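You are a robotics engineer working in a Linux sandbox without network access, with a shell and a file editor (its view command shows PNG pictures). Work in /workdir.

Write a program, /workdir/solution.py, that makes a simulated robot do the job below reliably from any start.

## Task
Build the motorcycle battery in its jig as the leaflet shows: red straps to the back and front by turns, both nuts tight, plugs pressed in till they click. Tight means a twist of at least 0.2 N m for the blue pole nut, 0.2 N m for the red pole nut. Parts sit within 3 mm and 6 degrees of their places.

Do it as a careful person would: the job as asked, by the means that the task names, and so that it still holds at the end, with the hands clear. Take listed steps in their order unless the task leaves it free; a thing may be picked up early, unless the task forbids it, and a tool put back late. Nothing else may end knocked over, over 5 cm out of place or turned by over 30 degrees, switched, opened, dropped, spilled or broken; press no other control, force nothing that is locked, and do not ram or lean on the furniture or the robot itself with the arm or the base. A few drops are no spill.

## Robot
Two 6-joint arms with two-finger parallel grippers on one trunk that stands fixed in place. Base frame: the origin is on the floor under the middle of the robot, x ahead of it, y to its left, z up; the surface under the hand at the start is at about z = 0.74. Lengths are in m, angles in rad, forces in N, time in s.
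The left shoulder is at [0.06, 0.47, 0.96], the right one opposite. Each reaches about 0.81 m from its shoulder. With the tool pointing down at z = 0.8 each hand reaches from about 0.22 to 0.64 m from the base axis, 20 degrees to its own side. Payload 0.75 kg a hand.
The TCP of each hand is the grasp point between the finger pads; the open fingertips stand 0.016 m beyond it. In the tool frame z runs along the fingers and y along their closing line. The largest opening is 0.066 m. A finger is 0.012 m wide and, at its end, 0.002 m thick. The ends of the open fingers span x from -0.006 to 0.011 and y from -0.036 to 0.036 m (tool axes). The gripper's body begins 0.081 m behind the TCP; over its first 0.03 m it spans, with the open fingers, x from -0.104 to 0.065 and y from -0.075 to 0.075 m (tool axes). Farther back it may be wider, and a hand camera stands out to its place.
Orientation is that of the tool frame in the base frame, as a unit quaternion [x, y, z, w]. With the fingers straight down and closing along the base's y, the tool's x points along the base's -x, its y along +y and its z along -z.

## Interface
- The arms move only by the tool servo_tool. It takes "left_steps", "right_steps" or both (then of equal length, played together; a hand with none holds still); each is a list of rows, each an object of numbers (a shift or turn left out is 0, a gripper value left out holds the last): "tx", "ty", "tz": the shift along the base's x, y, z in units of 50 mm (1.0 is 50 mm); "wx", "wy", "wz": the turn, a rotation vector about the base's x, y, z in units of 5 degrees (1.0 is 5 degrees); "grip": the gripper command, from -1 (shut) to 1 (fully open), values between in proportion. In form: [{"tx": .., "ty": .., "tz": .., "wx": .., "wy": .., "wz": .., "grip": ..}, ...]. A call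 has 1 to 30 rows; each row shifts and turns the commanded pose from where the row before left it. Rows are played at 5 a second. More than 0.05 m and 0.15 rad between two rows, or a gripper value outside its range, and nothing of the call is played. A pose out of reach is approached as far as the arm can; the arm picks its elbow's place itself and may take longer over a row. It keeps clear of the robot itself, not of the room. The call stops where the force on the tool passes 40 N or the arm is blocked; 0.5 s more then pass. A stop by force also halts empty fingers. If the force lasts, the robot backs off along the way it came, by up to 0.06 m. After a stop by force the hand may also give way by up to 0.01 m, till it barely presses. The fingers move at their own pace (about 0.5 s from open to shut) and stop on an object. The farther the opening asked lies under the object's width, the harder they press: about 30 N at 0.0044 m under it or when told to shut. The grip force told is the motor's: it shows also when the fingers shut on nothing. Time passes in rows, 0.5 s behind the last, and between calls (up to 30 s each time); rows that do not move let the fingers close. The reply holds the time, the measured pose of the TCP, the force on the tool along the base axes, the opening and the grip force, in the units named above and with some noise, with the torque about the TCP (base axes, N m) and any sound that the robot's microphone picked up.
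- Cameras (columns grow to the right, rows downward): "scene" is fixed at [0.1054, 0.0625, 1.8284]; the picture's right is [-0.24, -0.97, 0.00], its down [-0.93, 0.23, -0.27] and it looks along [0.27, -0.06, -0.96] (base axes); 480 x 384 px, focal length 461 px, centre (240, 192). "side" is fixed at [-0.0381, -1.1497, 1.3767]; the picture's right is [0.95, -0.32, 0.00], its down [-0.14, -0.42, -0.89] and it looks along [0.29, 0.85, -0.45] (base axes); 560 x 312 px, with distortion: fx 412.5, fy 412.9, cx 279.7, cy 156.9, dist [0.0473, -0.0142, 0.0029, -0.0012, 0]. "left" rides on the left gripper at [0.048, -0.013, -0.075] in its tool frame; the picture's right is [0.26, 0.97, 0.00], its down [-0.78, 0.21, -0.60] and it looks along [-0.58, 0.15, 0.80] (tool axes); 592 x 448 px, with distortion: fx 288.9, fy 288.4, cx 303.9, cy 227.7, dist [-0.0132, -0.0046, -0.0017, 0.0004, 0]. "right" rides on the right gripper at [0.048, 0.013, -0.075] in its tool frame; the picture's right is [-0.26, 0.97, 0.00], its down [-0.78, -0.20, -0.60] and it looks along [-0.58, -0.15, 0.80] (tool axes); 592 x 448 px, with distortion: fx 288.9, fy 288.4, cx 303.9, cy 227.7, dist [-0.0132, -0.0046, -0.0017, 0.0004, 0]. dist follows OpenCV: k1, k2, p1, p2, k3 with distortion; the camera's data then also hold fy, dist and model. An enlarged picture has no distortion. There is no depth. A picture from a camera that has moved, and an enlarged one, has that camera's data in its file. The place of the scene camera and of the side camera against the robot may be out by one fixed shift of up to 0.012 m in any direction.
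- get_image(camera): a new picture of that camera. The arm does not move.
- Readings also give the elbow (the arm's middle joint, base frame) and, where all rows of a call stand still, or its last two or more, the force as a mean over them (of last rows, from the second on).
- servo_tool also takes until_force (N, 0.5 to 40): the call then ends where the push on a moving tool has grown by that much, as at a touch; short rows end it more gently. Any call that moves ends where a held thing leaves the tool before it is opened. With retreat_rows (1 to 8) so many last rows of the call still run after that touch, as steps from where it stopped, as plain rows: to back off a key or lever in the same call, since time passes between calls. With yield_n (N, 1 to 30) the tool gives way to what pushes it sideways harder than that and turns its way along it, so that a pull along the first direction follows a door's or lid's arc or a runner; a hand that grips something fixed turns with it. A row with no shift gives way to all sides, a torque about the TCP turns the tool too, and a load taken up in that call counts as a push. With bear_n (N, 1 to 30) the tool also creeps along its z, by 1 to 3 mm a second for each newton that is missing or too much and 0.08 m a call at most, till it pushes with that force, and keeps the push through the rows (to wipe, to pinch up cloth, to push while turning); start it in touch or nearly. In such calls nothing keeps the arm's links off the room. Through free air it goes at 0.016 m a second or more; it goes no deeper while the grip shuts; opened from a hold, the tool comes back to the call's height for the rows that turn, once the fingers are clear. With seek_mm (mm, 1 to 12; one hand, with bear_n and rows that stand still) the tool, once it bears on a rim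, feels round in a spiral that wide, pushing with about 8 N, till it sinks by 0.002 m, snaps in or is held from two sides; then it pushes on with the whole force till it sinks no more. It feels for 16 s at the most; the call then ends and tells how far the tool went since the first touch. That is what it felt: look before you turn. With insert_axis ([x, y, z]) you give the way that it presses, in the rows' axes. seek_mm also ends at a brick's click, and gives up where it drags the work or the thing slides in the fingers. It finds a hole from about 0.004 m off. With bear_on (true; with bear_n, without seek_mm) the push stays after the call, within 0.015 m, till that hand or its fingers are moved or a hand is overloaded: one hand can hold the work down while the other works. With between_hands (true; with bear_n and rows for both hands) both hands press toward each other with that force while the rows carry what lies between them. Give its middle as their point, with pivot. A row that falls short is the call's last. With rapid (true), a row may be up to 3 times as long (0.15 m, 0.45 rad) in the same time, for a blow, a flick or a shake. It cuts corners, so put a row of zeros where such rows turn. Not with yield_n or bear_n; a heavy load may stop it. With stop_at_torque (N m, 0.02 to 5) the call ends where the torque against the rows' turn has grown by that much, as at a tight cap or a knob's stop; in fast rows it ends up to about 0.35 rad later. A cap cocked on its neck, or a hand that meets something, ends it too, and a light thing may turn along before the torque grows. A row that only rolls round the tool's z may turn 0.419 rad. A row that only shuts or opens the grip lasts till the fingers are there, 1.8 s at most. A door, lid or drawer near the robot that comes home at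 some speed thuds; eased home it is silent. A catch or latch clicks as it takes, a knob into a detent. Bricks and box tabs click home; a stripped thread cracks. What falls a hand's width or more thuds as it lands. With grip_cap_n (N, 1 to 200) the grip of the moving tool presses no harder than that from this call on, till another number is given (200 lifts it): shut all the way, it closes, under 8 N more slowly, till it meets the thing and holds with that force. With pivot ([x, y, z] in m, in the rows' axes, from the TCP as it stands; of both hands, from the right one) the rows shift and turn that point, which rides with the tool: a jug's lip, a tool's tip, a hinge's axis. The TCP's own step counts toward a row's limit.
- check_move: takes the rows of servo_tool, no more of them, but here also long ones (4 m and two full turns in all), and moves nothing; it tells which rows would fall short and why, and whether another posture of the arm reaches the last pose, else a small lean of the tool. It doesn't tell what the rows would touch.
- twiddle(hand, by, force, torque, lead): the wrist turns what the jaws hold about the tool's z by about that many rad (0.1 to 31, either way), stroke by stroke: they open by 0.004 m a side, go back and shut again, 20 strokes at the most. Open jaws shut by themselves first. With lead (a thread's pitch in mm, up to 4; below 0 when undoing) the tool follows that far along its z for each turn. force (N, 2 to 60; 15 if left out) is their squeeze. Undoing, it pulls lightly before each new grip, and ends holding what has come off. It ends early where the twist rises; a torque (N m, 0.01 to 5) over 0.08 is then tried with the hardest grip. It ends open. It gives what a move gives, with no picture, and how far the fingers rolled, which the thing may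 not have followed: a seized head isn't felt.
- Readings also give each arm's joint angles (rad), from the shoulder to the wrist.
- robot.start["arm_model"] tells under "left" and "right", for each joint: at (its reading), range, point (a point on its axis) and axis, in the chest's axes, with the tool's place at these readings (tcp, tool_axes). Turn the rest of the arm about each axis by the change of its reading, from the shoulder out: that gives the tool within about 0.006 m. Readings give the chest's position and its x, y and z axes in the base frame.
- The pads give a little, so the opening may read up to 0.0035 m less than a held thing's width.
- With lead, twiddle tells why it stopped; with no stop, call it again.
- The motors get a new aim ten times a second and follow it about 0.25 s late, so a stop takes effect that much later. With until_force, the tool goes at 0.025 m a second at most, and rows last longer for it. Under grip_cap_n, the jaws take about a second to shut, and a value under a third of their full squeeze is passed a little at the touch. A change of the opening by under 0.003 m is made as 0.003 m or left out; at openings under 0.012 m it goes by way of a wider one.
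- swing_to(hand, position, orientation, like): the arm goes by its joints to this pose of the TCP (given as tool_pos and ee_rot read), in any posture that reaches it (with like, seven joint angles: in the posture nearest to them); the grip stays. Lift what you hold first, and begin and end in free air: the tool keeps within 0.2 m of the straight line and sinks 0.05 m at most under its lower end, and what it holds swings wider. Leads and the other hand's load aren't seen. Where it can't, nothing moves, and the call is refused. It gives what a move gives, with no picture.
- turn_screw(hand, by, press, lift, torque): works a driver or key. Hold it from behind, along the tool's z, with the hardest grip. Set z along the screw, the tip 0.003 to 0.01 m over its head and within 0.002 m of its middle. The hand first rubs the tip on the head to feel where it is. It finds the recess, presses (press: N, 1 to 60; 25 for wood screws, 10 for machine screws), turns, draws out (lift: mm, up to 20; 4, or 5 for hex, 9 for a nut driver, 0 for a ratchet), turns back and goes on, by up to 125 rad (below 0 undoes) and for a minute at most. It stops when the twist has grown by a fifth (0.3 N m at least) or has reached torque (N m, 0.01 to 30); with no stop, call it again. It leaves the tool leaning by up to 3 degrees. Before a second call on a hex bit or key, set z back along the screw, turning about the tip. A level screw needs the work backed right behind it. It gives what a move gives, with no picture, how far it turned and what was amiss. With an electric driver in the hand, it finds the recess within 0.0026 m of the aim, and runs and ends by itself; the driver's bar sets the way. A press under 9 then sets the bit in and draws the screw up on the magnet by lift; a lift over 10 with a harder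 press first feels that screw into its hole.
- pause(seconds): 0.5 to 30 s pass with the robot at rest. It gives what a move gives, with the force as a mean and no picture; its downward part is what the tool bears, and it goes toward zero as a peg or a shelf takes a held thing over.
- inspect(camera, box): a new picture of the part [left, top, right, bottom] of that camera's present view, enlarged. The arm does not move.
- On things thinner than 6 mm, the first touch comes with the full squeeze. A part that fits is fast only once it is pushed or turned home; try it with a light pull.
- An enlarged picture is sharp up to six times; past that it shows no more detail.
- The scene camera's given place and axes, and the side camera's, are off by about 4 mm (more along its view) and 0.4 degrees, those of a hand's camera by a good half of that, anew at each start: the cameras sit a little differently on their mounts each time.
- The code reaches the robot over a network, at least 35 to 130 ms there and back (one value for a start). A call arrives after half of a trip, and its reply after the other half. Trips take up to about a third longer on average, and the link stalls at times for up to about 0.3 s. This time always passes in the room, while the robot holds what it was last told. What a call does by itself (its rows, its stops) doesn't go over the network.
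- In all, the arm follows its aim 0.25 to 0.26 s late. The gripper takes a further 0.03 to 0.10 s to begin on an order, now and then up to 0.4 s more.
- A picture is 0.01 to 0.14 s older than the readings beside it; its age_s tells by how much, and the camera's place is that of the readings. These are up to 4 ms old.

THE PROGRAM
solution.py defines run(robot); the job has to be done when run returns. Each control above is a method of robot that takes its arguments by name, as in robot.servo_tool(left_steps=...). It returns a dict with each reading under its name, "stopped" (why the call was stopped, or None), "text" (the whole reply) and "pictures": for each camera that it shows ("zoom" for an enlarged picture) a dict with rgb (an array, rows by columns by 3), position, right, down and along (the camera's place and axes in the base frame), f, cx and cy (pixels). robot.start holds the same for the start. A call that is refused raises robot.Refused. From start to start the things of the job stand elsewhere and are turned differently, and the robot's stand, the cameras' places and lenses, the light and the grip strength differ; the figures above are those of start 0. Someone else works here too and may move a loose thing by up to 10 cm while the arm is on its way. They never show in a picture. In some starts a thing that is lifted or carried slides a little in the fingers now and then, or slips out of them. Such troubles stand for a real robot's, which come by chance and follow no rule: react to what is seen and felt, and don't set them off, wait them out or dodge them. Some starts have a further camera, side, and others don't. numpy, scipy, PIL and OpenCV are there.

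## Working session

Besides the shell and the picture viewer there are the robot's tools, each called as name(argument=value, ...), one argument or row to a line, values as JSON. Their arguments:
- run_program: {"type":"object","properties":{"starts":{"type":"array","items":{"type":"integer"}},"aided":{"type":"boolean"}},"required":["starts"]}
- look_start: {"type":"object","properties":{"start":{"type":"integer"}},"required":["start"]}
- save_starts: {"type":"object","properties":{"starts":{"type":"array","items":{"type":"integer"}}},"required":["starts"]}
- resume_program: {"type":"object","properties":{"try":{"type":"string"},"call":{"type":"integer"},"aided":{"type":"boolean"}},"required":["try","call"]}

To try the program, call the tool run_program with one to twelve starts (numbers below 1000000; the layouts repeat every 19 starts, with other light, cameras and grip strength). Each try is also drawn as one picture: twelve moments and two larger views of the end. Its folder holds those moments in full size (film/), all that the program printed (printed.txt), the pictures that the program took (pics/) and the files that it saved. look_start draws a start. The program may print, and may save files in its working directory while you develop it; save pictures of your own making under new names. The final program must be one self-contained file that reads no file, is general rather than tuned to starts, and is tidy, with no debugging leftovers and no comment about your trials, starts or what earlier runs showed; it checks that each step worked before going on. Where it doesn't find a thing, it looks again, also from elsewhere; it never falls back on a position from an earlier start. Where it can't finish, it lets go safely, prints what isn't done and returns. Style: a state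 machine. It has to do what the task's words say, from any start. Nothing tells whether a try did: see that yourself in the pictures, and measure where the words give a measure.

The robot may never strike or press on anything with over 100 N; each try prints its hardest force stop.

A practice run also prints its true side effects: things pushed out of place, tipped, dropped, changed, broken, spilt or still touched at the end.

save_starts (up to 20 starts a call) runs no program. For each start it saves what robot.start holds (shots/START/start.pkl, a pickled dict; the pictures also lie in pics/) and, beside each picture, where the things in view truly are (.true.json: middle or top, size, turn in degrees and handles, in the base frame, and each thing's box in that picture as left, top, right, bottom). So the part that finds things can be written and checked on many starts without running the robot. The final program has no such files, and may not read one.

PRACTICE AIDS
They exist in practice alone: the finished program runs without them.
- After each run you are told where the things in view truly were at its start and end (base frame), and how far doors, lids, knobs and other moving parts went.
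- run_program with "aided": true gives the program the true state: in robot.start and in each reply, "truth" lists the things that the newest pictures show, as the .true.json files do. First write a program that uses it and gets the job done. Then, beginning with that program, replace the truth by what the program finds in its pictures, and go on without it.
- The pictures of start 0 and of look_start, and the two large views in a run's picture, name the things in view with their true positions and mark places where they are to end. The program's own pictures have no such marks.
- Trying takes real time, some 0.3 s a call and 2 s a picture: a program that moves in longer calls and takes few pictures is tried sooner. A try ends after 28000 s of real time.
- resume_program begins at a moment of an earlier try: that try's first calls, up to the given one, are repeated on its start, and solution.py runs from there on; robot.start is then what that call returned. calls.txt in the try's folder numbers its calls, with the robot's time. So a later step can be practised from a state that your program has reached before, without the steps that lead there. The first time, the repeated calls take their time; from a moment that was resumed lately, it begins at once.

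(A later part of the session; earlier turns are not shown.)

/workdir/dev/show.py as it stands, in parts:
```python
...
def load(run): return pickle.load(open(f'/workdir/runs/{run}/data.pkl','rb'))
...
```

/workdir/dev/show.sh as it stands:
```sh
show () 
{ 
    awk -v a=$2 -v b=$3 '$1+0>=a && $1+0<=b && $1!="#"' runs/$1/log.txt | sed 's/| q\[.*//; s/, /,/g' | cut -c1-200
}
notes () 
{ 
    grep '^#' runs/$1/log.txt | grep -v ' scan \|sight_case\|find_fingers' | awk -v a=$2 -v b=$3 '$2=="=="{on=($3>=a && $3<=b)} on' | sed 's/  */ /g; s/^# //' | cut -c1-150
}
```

run_program(
  starts=[1,3,4,7,8,9,14,16],
  aided=true,
)

```text
start 1: the simulator could not run this start; take another

start 3: the program did not end by itself; ended at 289 s after 90 calls; force stops 0; side effects: none; picture: runs/028_start3/film.png
truly, at the start (base frame, m): minus end group middle [0.44, 0.302, 0.816], turned -90.0 degrees; small plate group middle [0.44, 0.41, 0.8], turned -90.0 degrees; small plate group middle [0.44, 0.23, 0.8], turned -90.0 degrees; small plate group middle [0.44, 0.338, 0.8], turned -90.0 degrees; small plate group middle [0.44, 0.266, 0.8], turned -90.0 degrees; plus end group middle [0.44, 0.374, 0.816], turned 90.0 degrees; small battery cover middle [0.331, -0.038, 0.758], turned 67.0 degrees; post seal middle [0.47, -0.105, 0.744], turned 80.0 degrees; terminal bush middle [0.37, -0.448, 0.744], turned -120.0 degrees; post seal middle [0.565, 0.091, 0.744], turned 84.0 degrees; terminal bush middle [0.517, -0.203, 0.744], turned -9.0 degrees; blue pole nut middle [0.427, -0.217, 0.747], turned -124.0 degrees; red pole nut middle [0.507, -0.244, 0.747], turned -98.0 degrees; filler plug middle [0.344, -0.313, 0.759], turned -90.0 degrees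; filler plug middle [0.38, -0.313, 0.759], turned -90.0 degrees; filler plug middle [0.416, -0.313, 0.759], turned -90.0 degrees
truly, at the end (base frame, m): minus end group middle [0.44, 0.302, 0.816], turned -90.0 degrees; small plate group middle [0.44, 0.41, 0.8], turned -90.0 degrees; small plate group middle [0.44, 0.23, 0.8], turned -90.0 degrees; small plate group middle [0.44, 0.338, 0.8], turned -90.0 degrees; small plate group middle [0.44, 0.266, 0.8], turned -90.0 degrees; plus end group middle [0.44, 0.374, 0.816], turned 90.0 degrees; small battery cover middle [0.331, -0.038, 0.758], turned 67.0 degrees; post seal middle [0.47, -0.105, 0.744], turned 80.0 degrees; terminal bush middle [0.37, -0.448, 0.744], turned -120.0 degrees; post seal middle [0.565, 0.091, 0.744], turned 84.0 degrees; terminal bush middle [0.517, -0.203, 0.744], turned -9.0 degrees; blue pole nut middle [0.427, -0.217, 0.747], turned -124.0 degrees; red pole nut middle [0.507, -0.244, 0.747], turned -98.0 degrees; filler plug middle [0.344, -0.313, 0.759], turned -90.0 degrees; filler plug middle [0.38, -0.313, 0.759], turned -90.0 degrees; filler plug middle [0.416, -0.313, 0.759], turned -90.0 degrees

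start 4: the simulator could not run this start; take another

start 7: the simulator could not run this start; take another

start 8: the program did not end by itself; ended at 180 s after 79 calls; force stops 0; side effects: none; picture: runs/028_start8/film.png
truly, at the start (base frame, m): minus end group middle [0.54, 0.402, 0.816], turned -90.0 degrees; small plate group middle [0.54, 0.51, 0.8], turned -90.0 degrees; small plate group middle [0.54, 0.33, 0.8], turned -90.0 degrees; small plate group middle [0.54, 0.438, 0.8], turned -90.0 degrees; small plate group middle [0.54, 0.366, 0.8], turned -90.0 degrees; plus end group middle [0.54, 0.474, 0.816], turned 90.0 degrees; small battery cover middle [0.674, -0.129, 0.758], turned 59.0 degrees; post seal middle [0.46, 0.131, 0.744], turned 81.0 degrees; terminal bush middle [0.585, -0.299, 0.744], turned -150.0 degrees; post seal middle [0.461, -0.02, 0.744], turned -92.0 degrees; terminal bush middle [0.656, 0.198, 0.744], turned -22.0 degrees; blue pole nut middle [0.465, -0.076, 0.747], turned -82.0 degrees; red pole nut middle [0.394, -0.116, 0.747], turned -107.0 degrees; filler plug middle [0.444, -0.213, 0.759], turned -90.0 degrees; filler plug middle [0.48, -0.213, 0.759], turned -90.0 degrees; filler plug middle [0.516, -0.213, 0.759], turned -90.0 degrees
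truly, at the end (base frame, m): minus end group middle [0.54, 0.402, 0.816], turned -90.0 degrees; small plate group middle [0.54, 0.51, 0.8], turned -90.0 degrees; small plate group middle [0.54, 0.33, 0.8], turned -90.0 degrees; small plate group middle [0.54, 0.438, 0.8], turned -90.0 degrees; small plate group middle [0.54, 0.366, 0.8], turned -90.0 degrees; plus end group middle [0.54, 0.474, 0.816], turned 90.0 degrees; small battery cover middle [0.674, -0.129, 0.758], turned 59.0 degrees; post seal middle [0.46, 0.131, 0.744], turned 81.0 degrees; terminal bush middle [0.585, -0.299, 0.744], turned -150.0 degrees; post seal middle [0.461, -0.02, 0.744], turned -92.0 degrees; terminal bush middle [0.656, 0.198, 0.744], turned -22.0 degrees; blue pole nut middle [0.465, -0.076, 0.747], turned -82.0 degrees; red pole nut middle [0.394, -0.116, 0.747], turned -107.0 degrees; filler plug middle [0.444, -0.213, 0.759], turned -90.0 degrees; filler plug middle [0.48, -0.213, 0.759], turned -90.0 degrees; filler plug middle [0.516, -0.213, 0.759], turned -90.0 degrees

start 9: the program ran to its end; ended at 2095 s after 900 calls; force stops 0; side effects: none; picture: runs/028_start9/film.png
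truly, at the start (base frame, m): minus end group middle [0.44, 0.352, 0.816], turned -90.0 degrees; small plate group middle [0.44, 0.46, 0.8], turned -90.0 degrees; small plate group middle [0.44, 0.28, 0.8], turned -90.0 degrees; small plate group middle [0.44, 0.388, 0.8], turned -90.0 degrees; small plate group middle [0.44, 0.316, 0.8], turned -90.0 degrees; plus end group middle [0.44, 0.424, 0.816], turned 90.0 degrees; small battery cover middle [0.514, -0.106, 0.758], turned -109.0 degrees; post seal middle [0.591, -0.248, 0.744], turned -89.0 degrees; terminal bush middle [0.514, -0.231, 0.744], turned -51.0 degrees; post seal middle [0.347, -0.113, 0.744], turned 18.0 degrees; terminal bush middle [0.416, -0.363, 0.744], turned 158.0 degrees; blue pole nut middle [0.312, -0.166, 0.747], turned -100.0 degrees; red pole nut middle [0.417, -0.153, 0.747], turned -63.0 degrees; filler plug middle [0.344, -0.263, 0.759], turned -90.0 degrees; filler plug middle [0.38, -0.263, 0.759], turned -90.0 degrees; filler plug middle [0.416, -0.263, 0.759], turned -90.0 degrees
truly, at the end (base frame, m): minus end group middle [0.459, 0.148, 0.823], turned -90.0 degrees; small plate group middle [0.461, 0.079, 0.806], turned 90.0 degrees; small plate group middle [0.461, 0.101, 0.806], turned -90.0 degrees; small plate group middle [0.461, 0.125, 0.806], turned 91.0 degrees; small plate group middle [0.461, 0.056, 0.806], turned -90.0 degrees; plus end group middle [0.461, 0.032, 0.823], turned 91.0 degrees; small battery cover middle [0.46, 0.09, 0.86], turned -90.0 degrees; post seal middle [0.442, 0.032, 0.87], turned -42.0 degrees; terminal bush middle [0.44, 0.148, 0.878], turned -2.0 degrees; post seal middle [0.44, 0.148, 0.87], turned 81.0 degrees; terminal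 bush middle [0.443, 0.032, 0.878], turned 109.0 degrees; blue pole nut middle [0.44, 0.148, 0.89], turned -170.0 degrees; red pole nut middle [0.442, 0.032, 0.89], turned -135.0 degrees; filler plug middle [0.481, 0.079, 0.879], turned 44.0 degrees; filler plug middle [0.481, 0.056, 0.879], turned 17.0 degrees; filler plug middle [0.481, 0.033, 0.879], turned -90.0 degrees
The battery is built.
{'FIND_FIXTURES': 1, 'CALIBRATE': 1, 'SURVEY': 1, 'CHOOSE': 24, 'PICK': 23, 'FIT': 19, 'CHECK': 19, 'SET_DOWN': 4, 'TIGHTEN': 2, 'FINISH': 1} 2690 s

start 14: the program ran to its end; ended at 1598 s after 607 calls; force stops 0; side effects: none; picture: runs/028_start14/film.png
truly, at the start (base frame, m): minus end group middle [0.49, 0.402, 0.816], turned -90.0 degrees; small plate group middle [0.49, 0.51, 0.8], turned -90.0 degrees; small plate group middle [0.49, 0.33, 0.8], turned -90.0 degrees; small plate group middle [0.49, 0.438, 0.8], turned -90.0 degrees; small plate group middle [0.49, 0.366, 0.8], turned -90.0 degrees; plus end group middle [0.49, 0.474, 0.816], turned 90.0 degrees; small battery cover middle [0.604, -0.181, 0.758], turned 179.0 degrees; post seal middle [0.405, 0.036, 0.744], turned 22.0 degrees; terminal bush middle [0.609, -0.325, 0.744], turned 76.0 degrees; post seal middle [0.468, -0.318, 0.744], turned -81.0 degrees; terminal bush middle [0.403, 0.216, 0.744], turned -83.0 degrees; blue pole nut middle [0.343, -0.045, 0.747], turned -100.0 degrees; red pole nut middle [0.444, -0.031, 0.747], turned -111.0 degrees; filler plug middle [0.394, -0.213, 0.759], turned -90.0 degrees; filler plug middle [0.43, -0.213, 0.759], turned -90.0 degrees; filler plug middle [0.466, -0.213, 0.759], turned -90.0 degrees
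truly, at the end (base frame, m): minus end group middle [0.509, 0.197, 0.822], turned -90.0 degrees; small plate group middle [0.509, 0.129, 0.806], turned 91.0 degrees; small plate group middle [0.51, 0.151, 0.806], turned -90.0 degrees; small plate group middle [0.509, 0.175, 0.806], turned 91.0 degrees; small plate group middle [0.509, 0.105, 0.806], turned -90.0 degrees; plus end group middle [0.509, 0.082, 0.822], turned 90.0 degrees; small battery cover middle [0.51, 0.139, 0.86], turned -90.0 degrees; post seal middle [0.49, 0.197, 0.87], turned -63.0 degrees; terminal bush middle [0.609, -0.325, 0.744], turned 76.0 degrees; post seal middle [0.49, 0.082, 0.87], turned -113.0 degrees; terminal bush middle [0.49, 0.197, 0.878], turned -67.0 degrees; blue pole nut middle [0.343, -0.045, 0.747], turned -100.0 degrees; red pole nut middle [0.444, -0.031, 0.747], turned -111.0 degrees; filler plug middle [0.394, -0.213, 0.759], turned -90.0 degrees; filler plug middle [0.43, -0.213, 0.759], turned -90.0 degrees; filler plug middle [0.466, -0.213, 0.759], turned -90.0 degrees
412 bush on the plus post: no way to move the part
463 bush on the plus post: no way to move the part
534 bush on the plus post: no such part is in sight
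Not done: bush on the plus post, blue nut on the minus post, red nut on the plus post, plug in cell 6, plug in cell 5, plug in cell 4, plug in cell 3, plug in cell 2, plug in cell 1
{'FIND_FIXTURES': 1, 'CALIBRATE': 1, 'SURVEY': 4, 'CHOOSE': 16, 'PICK': 12, 'FIT': 10, 'CHECK': 10, 'SET_DOWN': 2, 'FINISH': 1} 2244 s

start 16: the program ran to its end; ended at 1541 s after 499 calls; force stops 0; side effects: none; picture: runs/028_start16/film.png
truly, at the start (base frame, m): minus end group middle [0.49, 0.302, 0.816], turned -90.0 degrees; small plate group middle [0.49, 0.41, 0.8], turned -90.0 degrees; small plate group middle [0.49, 0.23, 0.8], turned -90.0 degrees; small plate group middle [0.49, 0.338, 0.8], turned -90.0 degrees; small plate group middle [0.49, 0.266, 0.8], turned -90.0 degrees; plus end group middle [0.49, 0.374, 0.816], turned 90.0 degrees; small battery cover middle [0.621, -0.268, 0.758], turned -39.0 degrees; post seal middle [0.329, -0.329, 0.744], turned 55.0 degrees; terminal bush middle [0.316, -0.223, 0.744], turned 68.0 degrees; post seal middle [0.626, -0.423, 0.744], turned 2.0 degrees; terminal bush middle [0.627, -0.054, 0.744], turned -59.0 degrees; blue pole nut middle [0.463, -0.185, 0.747], turned -40.0 degrees; red pole nut middle [0.536, -0.143, 0.747], turned -82.0 degrees; filler plug middle [0.394, -0.313, 0.759], turned -90.0 degrees; filler plug middle [0.43, -0.313, 0.759], turned -90.0 degrees; filler plug middle [0.358, -0.224, 0.749], turned 12.0 degrees
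truly, at the end (base frame, m): minus end group middle [0.511, 0.099, 0.822], turned -90.0 degrees; small plate group middle [0.51, 0.028, 0.806], turned 90.0 degrees; small plate group middle [0.51, 0.052, 0.806], turned -90.0 degrees; small plate group middle [0.51, 0.005, 0.806], turned -90.0 degrees; small plate group middle [0.51, 0.075, 0.806], turned 91.0 degrees; plus end group middle [0.009, 0.232, 0.055], turned -136.0 degrees; small battery cover middle [0.621, -0.268, 0.758], turned -39.0 degrees; post seal middle [0.329, -0.329, 0.744], turned 55.0 degrees; terminal bush middle [0.316, -0.223, 0.744], turned 68.0 degrees; post seal middle [0.626, -0.423, 0.744], turned 2.0 degrees; terminal bush middle [0.627, -0.054, 0.744], turned -59.0 degrees; blue pole nut middle [0.463, -0.185, 0.747], turned -40.0 degrees; red pole nut middle [0.536, -0.143, 0.747], turned -82.0 degrees; filler plug middle [0.394, -0.313, 0.759], turned -90.0 degrees; filler plug middle [0.43, -0.313, 0.759], turned -90.0 degrees; filler plug middle [0.358, -0.224, 0.749], turned 12.0 degrees
  ! 248 heard: thud, thud stopped in row 7: the held thing left the tool
250 plus end group in cell 6: the part slipped from the fingers
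317 plus end group in cell 6: no such part is in sight
380 plus end group in cell 6: no such part is in sight
435 plus end group in cell 6: no such part is in sight
Not done: plus end group in cell 6, cover, seal on the minus post, seal on the plus post, bush on the minus post, bush on the plus post, blue nut on the minus post, red nut on the plus post, plug in cell 6, plug in cell 5, plug in cell 4, plug in cell 3, plug in cell 2, plug in cell 1
{'FIND_FIXTURES': 1, 'CALIBRATE': 1, 'SURVEY': 5, 'CHOOSE': 11, 'PICK': 7, 'FIT': 6, 'CHECK': 5, 'SET_DOWN': 1, 'LOST': 1, 'FINISH': 1} 2332 s
```

```bash
cd /workdir; free -m; ls runs | tail -9; for s in 3 8; do tail -3 runs/028_start$s/printed.txt; tail -2 runs/028_start$s/log.txt | cut -c1-200; tail -2 runs/028_start$s/calls.txt; done; dmesg 2>/dev/null | tail -5; cat /sys/fs/cgroup/memory.max /sys/fs/cgroup/memory.peak /sys/fs/cgroup/memory.events 2>/dev/null
```

```text
               total        used        free      shared  buff/cache   available
Mem:            3984         349        3400          13         460        3635
Swap:              0           0           0
027_start8
028_start1
028_start14
028_start16
028_start3
028_start4
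028_start7
028_start8
028_start9
87 264 r  20x[-146.0, -305.4, 14.2, -18.2, 1.2, 90.9] | [233.6, -425.5, 1032.0] F[2.0, 0.0, 1.1] T-0.01 o66.1 |  | q[0.262, -0.576, 0.0, 2.189, -0.009, 1.564, 0.258]
88 269 l  22x[92.7, -64.2, -10.1, 35.2, 12.7, -87.2] | [318.6, 349.6, 1021.7] F[-1.6, 1.0, -1.5] T-0.01 o66.1 |  | q[0.759, -0.087, 0.0, 1.902, -0.471, 1.627, -0.787]
89 269.5 s get_image
90 288.6 s inspect
# 085 scan bush 0.19 -11 [-2.9 -1.5  0.   0.   0.  -0.6] true [0.585, -0.299, 0.744] tilt 0 off [-104.   32.    4.]
# 086 scan bush 0.19 -11 [-3.  -1.3  0.4 -0.5 -0.3 -0.9] true [0.585, -0.299, 0.744] tilt 0 off [-104.   32.    5.]
78 179.0 s inspect
79 180.0 s inspect
```

```bash
cd /workdir; . dev/show.sh; for s in 1 4 7; do ls runs/028_start$s | wc -l; tail -1 runs/028_start$s/log.txt | cut -c1-150; done; notes 028_start16 215 260; show 028_start16 225 250 | cut -c1-170
```

```text
48
73 180 r  14x[227.3, 253.7, 12.0, 23.2, 38.7, -50.4] | [465.9, -165.2, 1035.1] F[-4.8, -2.4, -0.9] T-0.07 o66.0 |  | q[0.407, 0.56, 0.0, 0.97, 0.646, 
39
# 033 scan seal 0.42 14 [-2.9 -0.1 -0.3 -0.  -2.9  0.4] true [0.564, 0.119, 0.744] tilt 0 off [-73. 327.   6.]
53
# 047 scan minus end group 0.30 0 [ 2.2 -6.  -0.9 -2.4 -0.6  1.3] true [0.39, 0.402, 0.816] tilt 0 off [ -7. -78.  -0.]
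== 223 SET_DOWN plus end group in cell 6 1300s
198 inspect_hold plus end group 0.55 50 [-0.2 -1.4 -0.8 -0.5 -0.2 0.3] true [0.377, 0.035, 0.85] tilt 0 off [ 4. 0. -1.]
== 235 CHOOSE plus end group in cell 6 1316s
move right lean 35 cost 3.5 True [0.3804 0.0348 0.74 ] [ 0.515 -0.0185 0.7505]
== 235 PICK plus end group in cell 6 1316s
199 pick plus end group 0.57 41 [ 1.9 0.8 -0.5 -0. -0.2 -0.5] true [0.376, 0.036, 0.81] tilt 0 off [ 6. -0. -0.]
200 pick plus end group 0.57 41 [ 2.2 0.9 -0.4 0. -0.4 -0.5] true [0.376, 0.036, 0.81] tilt 0 off [ 6. -0. 0.]
reach_down True [ 1.1 -0.2 -2.7]
== 247 FIT plus end group in cell 6 1332s
raised Lost()
== 248 LOST plus end group in cell 6 1334s
SETBACK the part slipped from the fingers
== 250 SURVEY plus end group in cell 6 1336s
missing {'plus end group': 1}
225 635 l  14x[-118.4,-327.6,-7.7,-1.4,-3.1,-90.7] | [367.3,38.5,1034.7] F[-2.4,3.5,-3.8] T0.02 o50.7 |  
226 638 l  8x[5.8,-0.5,-147.8,1.4,0.8,2.0] | [373.4,39.6,891.1] F[-0.2,0.0,-1.5] T-0.01 o50.7 |  
228 640 l  6x[-2.9,-0.6,-32.6,0.6,0.4,-0.4] | [371.5,42.0,857.1] F[-1.3,1.5,-3.4] T0.0 o50.7 |  
229 641 l  2x[3.6,-4.5,15.2,-1.6,-1.3,-0.0] | [372.3,41.1,857.0] F[-1.4,-0.5,-4.6] T-0.01 o50.7 |  
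230 643 l  2x[0.8,-0.9,4.2,-0.3,-0.3,-0.0] | [373.0,40.0,859.3] F[0.5,0.9,-4.3] T0.01 o50.7 |  
231 644 l  2x[0.4,-0.1,2.6,-0.0,-0.1,-0.0] | [373.4,39.4,861.9] F[-1.1,-0.1,-3.3] T-0.01 o50.7 |  
232 645 l until_f=4 12x[-2.9,3.6,-32.5,1.3,0.8,0.3] | [372.5,41.3,857.0] F[-2.0,1.9,-2.6] T0.03 o50.7 | stopped in row 2: force 
233 648 l until_f=5 9x[-1.5,0.3,-20.5,0.3,0.5,0.2] | [372.9,39.5,851.1] F[-0.8,-0.3,0.5] T0.01 o50.7 | stopped in row 9: force 
234 649 l  g0.68 | [372.5,40.0,851.2] F[-0.6,0.2,0.4] T0.01 o55.8 |  
235 651 l  5x[-0.2,-0.2,43.5,-0.6,-0.4,-0.3] | [370.2,41.0,881.4] F[0.7,-0.2,-2.0] T0.0 o55.8 |  
236 653 l  3x[-2.4,2.9,56.2,0.2,0.2,-0.6] | [369.7,41.5,938.0] F[1.4,-1.3,-1.5] T-0.01 o55.8 |  
237 660 l  30x[-61.2,309.9,97.8,4.0,4.9,135.4] | [311.5,348.3,1055.5] F[2.7,-1.0,0.2] T-0.03 o55.8 |  
238 663 l  12x[-71.8,65.8,-22.4,0.5,1.9,45.0] | [238.2,414.3,1033.5] F[2.2,0.2,0.9] T-0.01 o55.8 |  
239 664 r  g0.87 | [243.2,-425.5,1029.3] F[0.0,-0.8,-0.6] T-0.02 o61.9 |  
240 669 r  17x[123.8,469.8,-83.3,2.2,-35.2,4.8] | [364.4,40.7,939.2] F[-1.8,-3.6,-1.0] T-0.03 o61.9 |  
241 670 r  4x[4.0,-1.9,-47.9,-0.7,-0.1,-0.1] | [370.3,41.4,896.6] F[-0.2,-0.1,0.8] T-0.06 o61.9 |  
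243 673 r  4x[-2.4,2.3,-24.2,-0.3,-0.0,0.3] | [369.3,42.9,871.5] F[-0.6,0.2,0.7] T-0.04 o61.9 |  
244 674 r  2x[0.2,0.3,-7.6,-0.0,-0.3,0.1] | [369.5,43.0,864.6] F[0.8,0.6,0.6] T-0.06 o61.9 |  
245 676 r until_f=6 4x[3.1,-2.0,-12.2,-0.0,0.1,-0.4] | [370.7,42.8,852.3] F[-0.6,0.5,1.0] T-0.05 o61.9 |  
246 677 r grip_ca=200 g-1.00 | [370.7,42.7,852.0] F[-0.2,-0.3,2.5] T-0.04 o50.0 |  
247 679 r  5x[1.7,2.1,50.0,1.1,-0.8,0.3] | [370.7,38.0,871.1] F[-0.6,1.2,-4.5] T0.04 o50.0 |  
248 682 r  7x[-1.4,-7.1,148.0,-1.2,0.3,-1.1] | [372.6,37.5,1045.5] F[-0.3,-0.5,-0.7] T-0.01 o0.0 | heard: thud,thud stopped in row 7: the held thing left the tool 
249 683 r  g0.68 | [372.7,37.5,1045.6] F[0.1,-0.3,-0.4] T0.0 o56.1 |  
250 685 r  5x[-2.7,-2.6,40.1,3.8,-2.5,0.1] | [372.0,36.5,1070.9] F[1.3,2.4,0.0] T-0.02 o56.1 |  
```

```bash
cd /workdir; for r in 027_start0 027_start1 028_start9 028_start14 028_start16; do echo $r; awk '/^# == .* PICK/{k=$5" "$6} /^# move/{l=$5} /^# reach_down/{z=$0; sub(/.*\[/,"",z)} /grip_ca=(200|9) g-1/{o=$0; sub(/.* o/,"",o); sub(/ .*/,"",o); if(k!="") printf "%s L%s o%s; ", k, l, o; k=""}' runs/$r/log.txt | sed 's/ in//g; s/ on//g; s/ end//g; s/ group//g'; echo; done; grep -l 'left the tool' runs/*/log.txt runs/*/printed.txt 2>/dev/null; cat shots/0/pics/000_scene.true.json | python3 -c "
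import json,sys
t=json.load(sys.stdin); t=t if isinstance(t,list) else t['things']
for x in t[:8]: print(x)"
```

```text
027_start0
minus L0 o50.7; plate L10 o49.6; plate L20 o49.6; plate L5 o49.6; plate L20 o49.6; plus L25 o50.9; cover 512s L25 o25.6; seal L14 o17.7; seal L10 o19.4; bush L29 o0.0; bush L29 o16.0; bush L-40 o15.0; blue nut L29 o22.2; blue nut L-70 o22.2; blue nut L50 o22.2; red nut L10 o22.4; plug L14 o16.1; plug L14 o16.0; plug L20 o16.0; plug L20 o16.0; plug L14 o16.1; plug L25 o16.1; plug L29 o16.1; plug L35 o16.1; 
027_start1
minus L0 o51.0; plate L0 o49.7; plate L0 o49.7; plate L0 o49.5; plate L0 o49.5; plus L5 o51.0; cover 548s L0 o25.2; 
028_start9
minus L0 o50.2; plate L10 o49.6; plate L20 o49.6; plate L5 o49.6; plate L14 o49.6; plus L25 o50.8; cover 1338s L14 o25.4; cover 1377s L10 o25.4; seal L25 o18.0; seal L29 o17.7; bush L5 o14.9; bush L0 o14.9; bush L25 o14.9; blue nut L35 o22.3; red nut L25 o22.3; plug L35 o15.8; plug L35 o16.4; plug L40 o16.1; plug L45 o16.4; plug L0 o16.1; plug L10 o15.8; plug L5 o15.8; plug L0 o15.8; 
028_start14
minus L5 o49.9; plate L14 o49.6; plate L20 o49.6; plate L10 o49.6; plate L14 o49.6; plus L25 o49.9; cover 1457s L14 o25.7; cover 1530s L25 o25.7; cover 1595s L45 o25.7; seal L5 o17.7; seal L40 o17.7; bush L10 o14.9; 
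028_start16
minus L25 o51.0; plate L29 o49.6; plate L-35 o49.6; plate L25 o49.6; plate L-35 o49.6; plus L0 o50.7; plus L35 o50.0; 
runs/015_start16/log.txt
runs/017_start2/log.txt
runs/027_start8/log.txt
runs/028_start16/log.txt
runs/028_start16/printed.txt
{'name': 'minus end group', 'centre': [0.39, 0.302, 0.816], 'size': [0.018, 0.066, 0.141], 'yaw': -90.0, 'tilt': 0, 'foot_top_z': [0.746, 0.887], 'box': [92, 206, 114, 240]}
{'name': 'small plate group', 'centre': [0.39, 0.41, 0.8], 'size': [0.018, 0.066, 0.108], 'yaw': -90.0, 'tilt': 0, 'foot_top_z': [0.746, 0.854], 'box': [42, 217, 68, 252]}
{'name': 'small plate group', 'centre': [0.39, 0.23, 0.8], 'size': [0.018, 0.066, 0.108], 'yaw': -90.0, 'tilt': 0, 'foot_top_z': [0.746, 0.854], 'box': [125, 199, 141, 221]}
{'name': 'small plate group', 'centre': [0.39, 0.338, 0.8], 'size': [0.018, 0.066, 0.108], 'yaw': -90.0, 'tilt': 0, 'foot_top_z': [0.746, 0.854], 'box': [76, 210, 99, 245]}
{'name': 'small plate group', 'centre': [0.39, 0.266, 0.8], 'size': [0.018, 0.066, 0.108], 'yaw': -90.0, 'tilt': 0, 'foot_top_z': [0.746, 0.854], 'box': [109, 202, 127, 231]}
{'name': 'plus end group', 'centre': [0.39, 0.374, 0.816], 'size': [0.018, 0.066, 0.141], 'yaw': 90.0, 'tilt': 0, 'foot_top_z': [0.746, 0.887], 'box': [58, 213, 84, 248]}
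{'name': 'small battery cover', 'centre': [0.424, -0.155, 0.758], 'size': [0.148, 0.081, 0.036], 'yaw': -174.0, 'tilt': 0, 'foot_top_z': [0.74, 0.776], 'box': [266, 138, 320, 206]}
{'name': 'post seal', 'centre': [0.257, 0.112, 0.744], 'size': [0.021, 0.021, 0.008], 'yaw': -129.0, 'tilt': 0, 'foot_top_z': [0.74, 0.748], 'box': [196, 260, 205, 269]}
```

```bash
cd /workdir; for r in 015_start16 017_start2; do echo == $r; grep -B14 -A2 'left the tool' runs/$r/log.txt | sed 's/| q\[.*//; s/, /,/g' | cut -c1-165 | head -40; head -c 600 runs/$r/printed.txt; done
```

```text
== 015_start16
43 92.5 servo_tool left {'rows': 2,'sum': [-3.6,1.8,-16.2,1.4,1.9,-0.2],'g': []} | pos [0.5094,0.1054,0.9742] q [0.538,0.651,0.0,0.958,0.443,1.316,-1.126] F [1.7,-1.
44 93.4 servo_tool left {'rows': 2,'sum': [2.6,-1.1,2.7,-0.4,-0.7,0.2],'g': []} | pos [0.5092,0.1055,0.9742] q [0.538,0.651,0.0,0.958,0.442,1.316,-1.126] F [-1.5,0.6
45 94.4 servo_tool left {'rows': 2,'sum': [1.0,-0.5,1.3,-0.2,-0.4,-0.2],'g': []} | pos [0.5103,0.1049,0.9752] q [0.538,0.651,0.0,0.956,0.442,1.312,-1.126] F [-0.8,1.
46 95.3 servo_tool left {'rows': 2,'sum': [-0.8,0.6,0.2,0.2,0.2,-0.2],'g': []} | pos [0.5101,0.1047,0.9757] q [0.538,0.651,0.0,0.955,0.442,1.314,-1.129] F [0.2,0.7,-
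47 96.3 servo_tool left {'rows': 2,'sum': [2.4,3.1,0.2,0.1,0.1,0.6],'g': []} | pos [0.5114,0.1061,0.9761] q [0.536,0.651,0.0,0.955,0.442,1.314,-1.131] F [2.6,-1.5,-3
# aligned False [  1.    0.6 103.4  -0.3  -0.4  -0.1]
48 inspect {'camera': 'left','box': [104,0,511,308]}
# 005 inspect_hold cell0 0.54 [ 0.  -0.6  0.2] [-0.4  0.  -0.1]
# hold [ 0.2 -0.  -0.5 -0.1  0.3  0.6]
49 98.4 servo_tool left {'rows': 7,'sum': [-2.8,-3.3,-16.8,0.2,0.8,-0.2],'g': []} | pos [0.5104,0.1056,0.9681] q [0.539,0.651,0.0,0.979,0.44,1.292,-1.134] F [1.9,-0.
# entered [-0.1  0.2 95.6 -0.4 -0.4 -0. ]
50 inspect {'camera': 'left','box': [104,0,511,308]}
# 006 inspect_hold cell0 0.55 [-0.  -0.2  0.1] [-0.2  0.  -0. ]
51 99.9 servo_tool left {'rows': 4,'sum': [-2.2,2.7,84.4,0.2,-0.9,-0.8],'g': []} | pos [0.5087,0.1071,1.0506] q [0.539,0.675,0.0,0.658,0.417,1.557,-1.028] F [-4.7,2.
52 103.2 servo_tool left {'rows': 15,'sum': [-261.6,310.2,-24.6,22.5,25.8,88.6],'g': []} | pos [0.2502,0.4138,1.0385] q [0.236,-0.532,0.0,2.14,0.052,1.539,0.204] F [
left fingers [(0.88, array([ 44.8, -10.7, -73.2])), (0.98, array([ 44.9, -10.6, -73.2])), (0.95, array([ 44.8, -10.6, -73.2]))]
left rms [0.93 0.54 0.52 1.67 3.46 1.8 ] err [ 24.4  -3.1   3.3 -58.5 -14.6  45.5   0.    0.5  -0.5   6.    4.8  -0.   -0.2  -0.5   1.4  -0.9   0.3  -2.1   1.6   3.    2.   -3.2  -0.7]
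0 lean 25 cost 2.7
blocked [-0.1  0.2 95.6 -0.4 -0.4 -0. ]
== 017_start2
104 203.9 servo_tool left {'rows': 1,'sum': [0,0,0,0,0,0],'g': [0.93]} | pos [0.4087,0.1081,0.9033] q [0.81,0.593,0.0,1.222,-0.012,1.354,2.365] F [1.2,-0.5,-0.2] T [
105 204.9 servo_tool left {'rows': 2,'sum': [-1.4,1.5,34.4,-0.0,-0.0,0.3],'g': []} | pos [0.4085,0.1081,0.9363] q [0.81,0.569,0.0,1.152,-0.012,1.449,2.365] F [-1.1,-
106 211.6 servo_tool left {'rows': 30,'sum': [-20.4,174.7,-10.5,-8.4,-15.6,-179.6],'g': []} | pos [0.3893,0.2806,0.9373] q [0.45,0.101,0.0,1.874,0.152,1.103,-1.206] 
107 212.4 servo_tool left {'rows': 1,'sum': [0.0,0.0,0.0,0.0,0.0,0.0],'g': []} | pos [0.3892,0.2807,0.9374] q [0.45,0.101,0.0,1.874,0.152,1.103,-1.21] F [1.4,-1.0,-0
108 213.8 servo_tool left {'rows': 4,'sum': [-0.2,0.9,-47.2,0.4,1.2,-0.0],'g': []} | pos [0.389,0.2811,0.8981] q [0.447,0.155,0.0,1.944,0.169,0.976,-1.241] F [0.5,0.
109 inspect {'camera': 'left','box': [167,0,468,228]}
# 009 locate 2 plate group 0.51 [ 0.5 -0.3  0.1] [ 0.1  0.  -1. ]
110 215.6 servo_tool left {'rows': 4,'sum': [0.2,-0.3,-21.6,0.2,0.3,-1.0],'g': []} | pos [0.3891,0.2818,0.8768] q [0.447,0.201,0.0,1.965,0.171,0.925,-1.257] F [0.1,1
111 217.0 servo_tool left {'rows': 4,'sum': [-0.2,-0.7,-13.8,-0.2,-0.1,-0.6],'g': []} | pos [0.3879,0.2805,0.8637] q [0.447,0.223,0.0,1.984,0.19,0.881,-1.295] F [-0.
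112 218.0 servo_tool left {'rows': 2,'sum': [1.9,0.4,-0.9,-0.0,-0.3,0.5],'g': []} | pos [0.3882,0.2806,0.8607] q [0.447,0.232,0.0,1.984,0.188,0.878,-1.293] F [-0.5,0
113 219.0 servo_tool left {'rows': 2,'sum': [4.5,-1.7,11.0,-0.7,-1.2,0.4],'g': []} | pos [0.3899,0.28,0.8618] q [0.447,0.232,0.0,1.979,0.187,0.88,-1.276] F [-0.9,-0.
114 220.0 servo_tool left {'rows': 2,'sum': [0.6,0.5,1.2,0.2,-0.2,-0.4],'g': []} | pos [0.3905,0.2796,0.8625] q [0.447,0.232,0.0,1.976,0.187,0.88,-1.276] F [0.0,1.7,
115 221.1 servo_tool left {'rows': 2,'sum': [-4.7,2.8,-3.0,0.5,0.7,-0.4],'g': []} | pos [0.389,0.2811,0.8618] q [0.447,0.23,0.0,1.981,0.183,0.881,-1.283] F [3.1,-0.8
116 222.6 servo_tool left {'rows': 1,'sum': [0,0,0,0,0,0],'g': [-1.0]} | pos [0.3891,0.2816,0.8619] q [0.445,0.23,0.0,1.981,0.183,0.881,-1.292] F [1.5,-1.5,-0.6] T [
117 224.1 servo_tool left {'rows': 5,'sum': [2.1,-0.5,42.6,-0.1,-0.6,-0.3],'g': []} | pos [0.3889,0.2828,0.8986] q [0.445,0.162,0.0,1.934,0.164,1.0,-1.271] F [0.1,-0
118 225.9 servo_tool left {'rows': 6,'sum': [-1.0,1.9,143.3,-0.1,-0.9,0.7],'g': []} | pos [0.3909,0.2834,1.034] q [0.443,0.035,0.0,1.621,0.133,1.435,-1.19] F [1.3,0.
119 228.6 servo_tool left {'rows': 10,'sum': [20.2,-227.1,-2.6,-0.6,-0.1,1.8],'g': []} | pos [0.4092,0.0595,1.0353] q [0.831,0.609,0.0,0.757,0.094,1.653,-0.745] F [-
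left fingers [(0.84, array([ 46.2, -12.9, -74.5])), (0.94, array([ 46.2, -12.9, -74.6])), (0.94, array([ 46.2, -12.9, -74.5]))]
left rms [0.85 0.36 0.73 1.56 3.12 0.81] err [-3.4 -6.6  0.4 26.1 -6.8  8.7  0.   0.4 -0.3  6.1  5.6  0.  -0.8  2.2  0.2 -0.6  0.5 -2.  -0.5  1.7  4.3  3.1 -0.1]
right fingers [(0.95, array([ 48.2,  12. , -77.8])), (0.91, array([ 48.2,  12. , -77.8])), (0.85, array([ 48.3,  12. , -77.8]))]
right rms [0.77 0.3  0.95 1.55 3.34 1.15] err [-7.5 -9.   2.5 61.   4.4 27.4  0.   0.4 -2.9  2.6  7.5  0.   4.3 -4.4 -0.3 -0.5 -0.1  0.9 -0.6 -2.9 -7.   2.   0.4]
0 minus end group 
```

```bash
cd /workdir; for s in 16 9 14; do echo $s; grep 'inspect_hold' runs/028_start$s/log.txt | sed 's/true.*//; s/  */ /g; s/^# //; s/inspect_hold //' | awk '{x=$0; sub(/.*\[/,"",x); sub(/\].*/,"",x); n=split(x,a," "); m=0; for(i=1;i<=n;i++){v=a[i]<0?-a[i]:a[i]; if(v>m)m=v}; if(m>1.6)print}' ; done; grep -h 'inspect_hold\|# hold' runs/017_start2/log.txt | cut -c1-100 | head -20; tail -c 900 runs/017_start2/printed.txt; grep -c . runs/017_start2/calls.txt; grep 'left the tool' runs/017_start2/log.txt | cut -c1-20
```

```text
16
187 plate group 0.48 22 [-2.1 -0.2 -0.5 0.1 1.3 -0.2] 
192 plate group 0.40 11 [ 0.1 1.1 -3. 0.7 -0.1 0.1] 
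9
190 plate group 0.51 32 [-0.2 0. -1.7 0.7 0.2 -0.1] 
282 plug 0.42 6 [-0.4 0.3 0.9 2.1 0.2 0.1] 
287 plug 0.71 15 [-1. 0. 0.4 0.1 5.2 -0. ] 
290 plug 0.58 12 [ 0.1 0.1 0.5 2.1 -0.1 0. ] 
14
239 minus end group 0.56 51 [-0.3 3.8 -0.8 2.1 0.4 -0.7] 
259 plate group 0.47 27 [-0.2 -3.1 -5.7 -1.8 0.2 -0.4] 
264 plus end group 0.51 39 [ 0.3 1.7 0.2 1. -0.1 -0.2] 
# 002 inspect_hold 0 minus end group 0.58 [-0.1  0.3  0.2] [-0.3  0.  -0.3]
# hold [ 0.6 -0.7 -0.5 -0.5 -0.1 -0.1]
# 006 inspect_hold 1 plate group 0.58 [-0.2 -0.2  0.7] [-0.1 -0.7 -0.2]
# hold [ 1.6  0.   1.4  0.1 -0.9 -0.1]
# 010 inspect_hold 2 plate group 0.02 [-0.   0.2  0. ] [ 0.1  0.  -0. ]
# hold [ 0.9 -1.2  0.8 -0.1 -0.1  0.6]
# 014 inspect_hold 3 plate group 0.64 [-0.7  0.4 -0.7] [ 0.4  0.3 -0.8]
# hold [ 0.2 -0.8 -0.6 -0.4 -0.3 -0.5]
# 018 inspect_hold 4 plate group 0.50 [-0.1  0.8 -2.1] [ 0.1  0.2 -0.3]
# hold [-1.  -0.8 -1.6  0.   0.4 -0.5]
# 022 inspect_hold 5 plus end group 0.57 [1.1 0.  0.7] [-0.   0.4  0.3]
# hold [ 0.8  0.3 -0.6  0.1 -0.8  0.1]
> [-1.1 -0.4 83.3 -0.3 -0.4 -0.1] None
   seated [ 1.3 -4.2  0.9 -1.  -0.7  0.1] [ 0.6 -0.7  1.7] stopped in row 24 (left hand): the force on the tool changed by as much as was asked; the commanded pose now lies on the row's line, as far along as the tool got
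   seen 0.41 [ 0.2 -2.4  0.9 -0.8 -0.2  0.7]
Traceback (most recent call last):
  File "solution.py", line 1177, in run
    if not do_job(robot,arms,tb,j,*job): break
           ~~~~~~^^^^^^^^^^^^^^^^^^^^^^
  File "solution.py", line 1149, in do_job
    print(TAG[0],L.name,'lean',round(np.arccos(-m.grasp[2,2])/DEG),'cost',round(m.cost,1))
                 ^^^^^^
AttributeError: 'NoneType' object has no attribute 'name'
209
117 224.1 servo_tool
```

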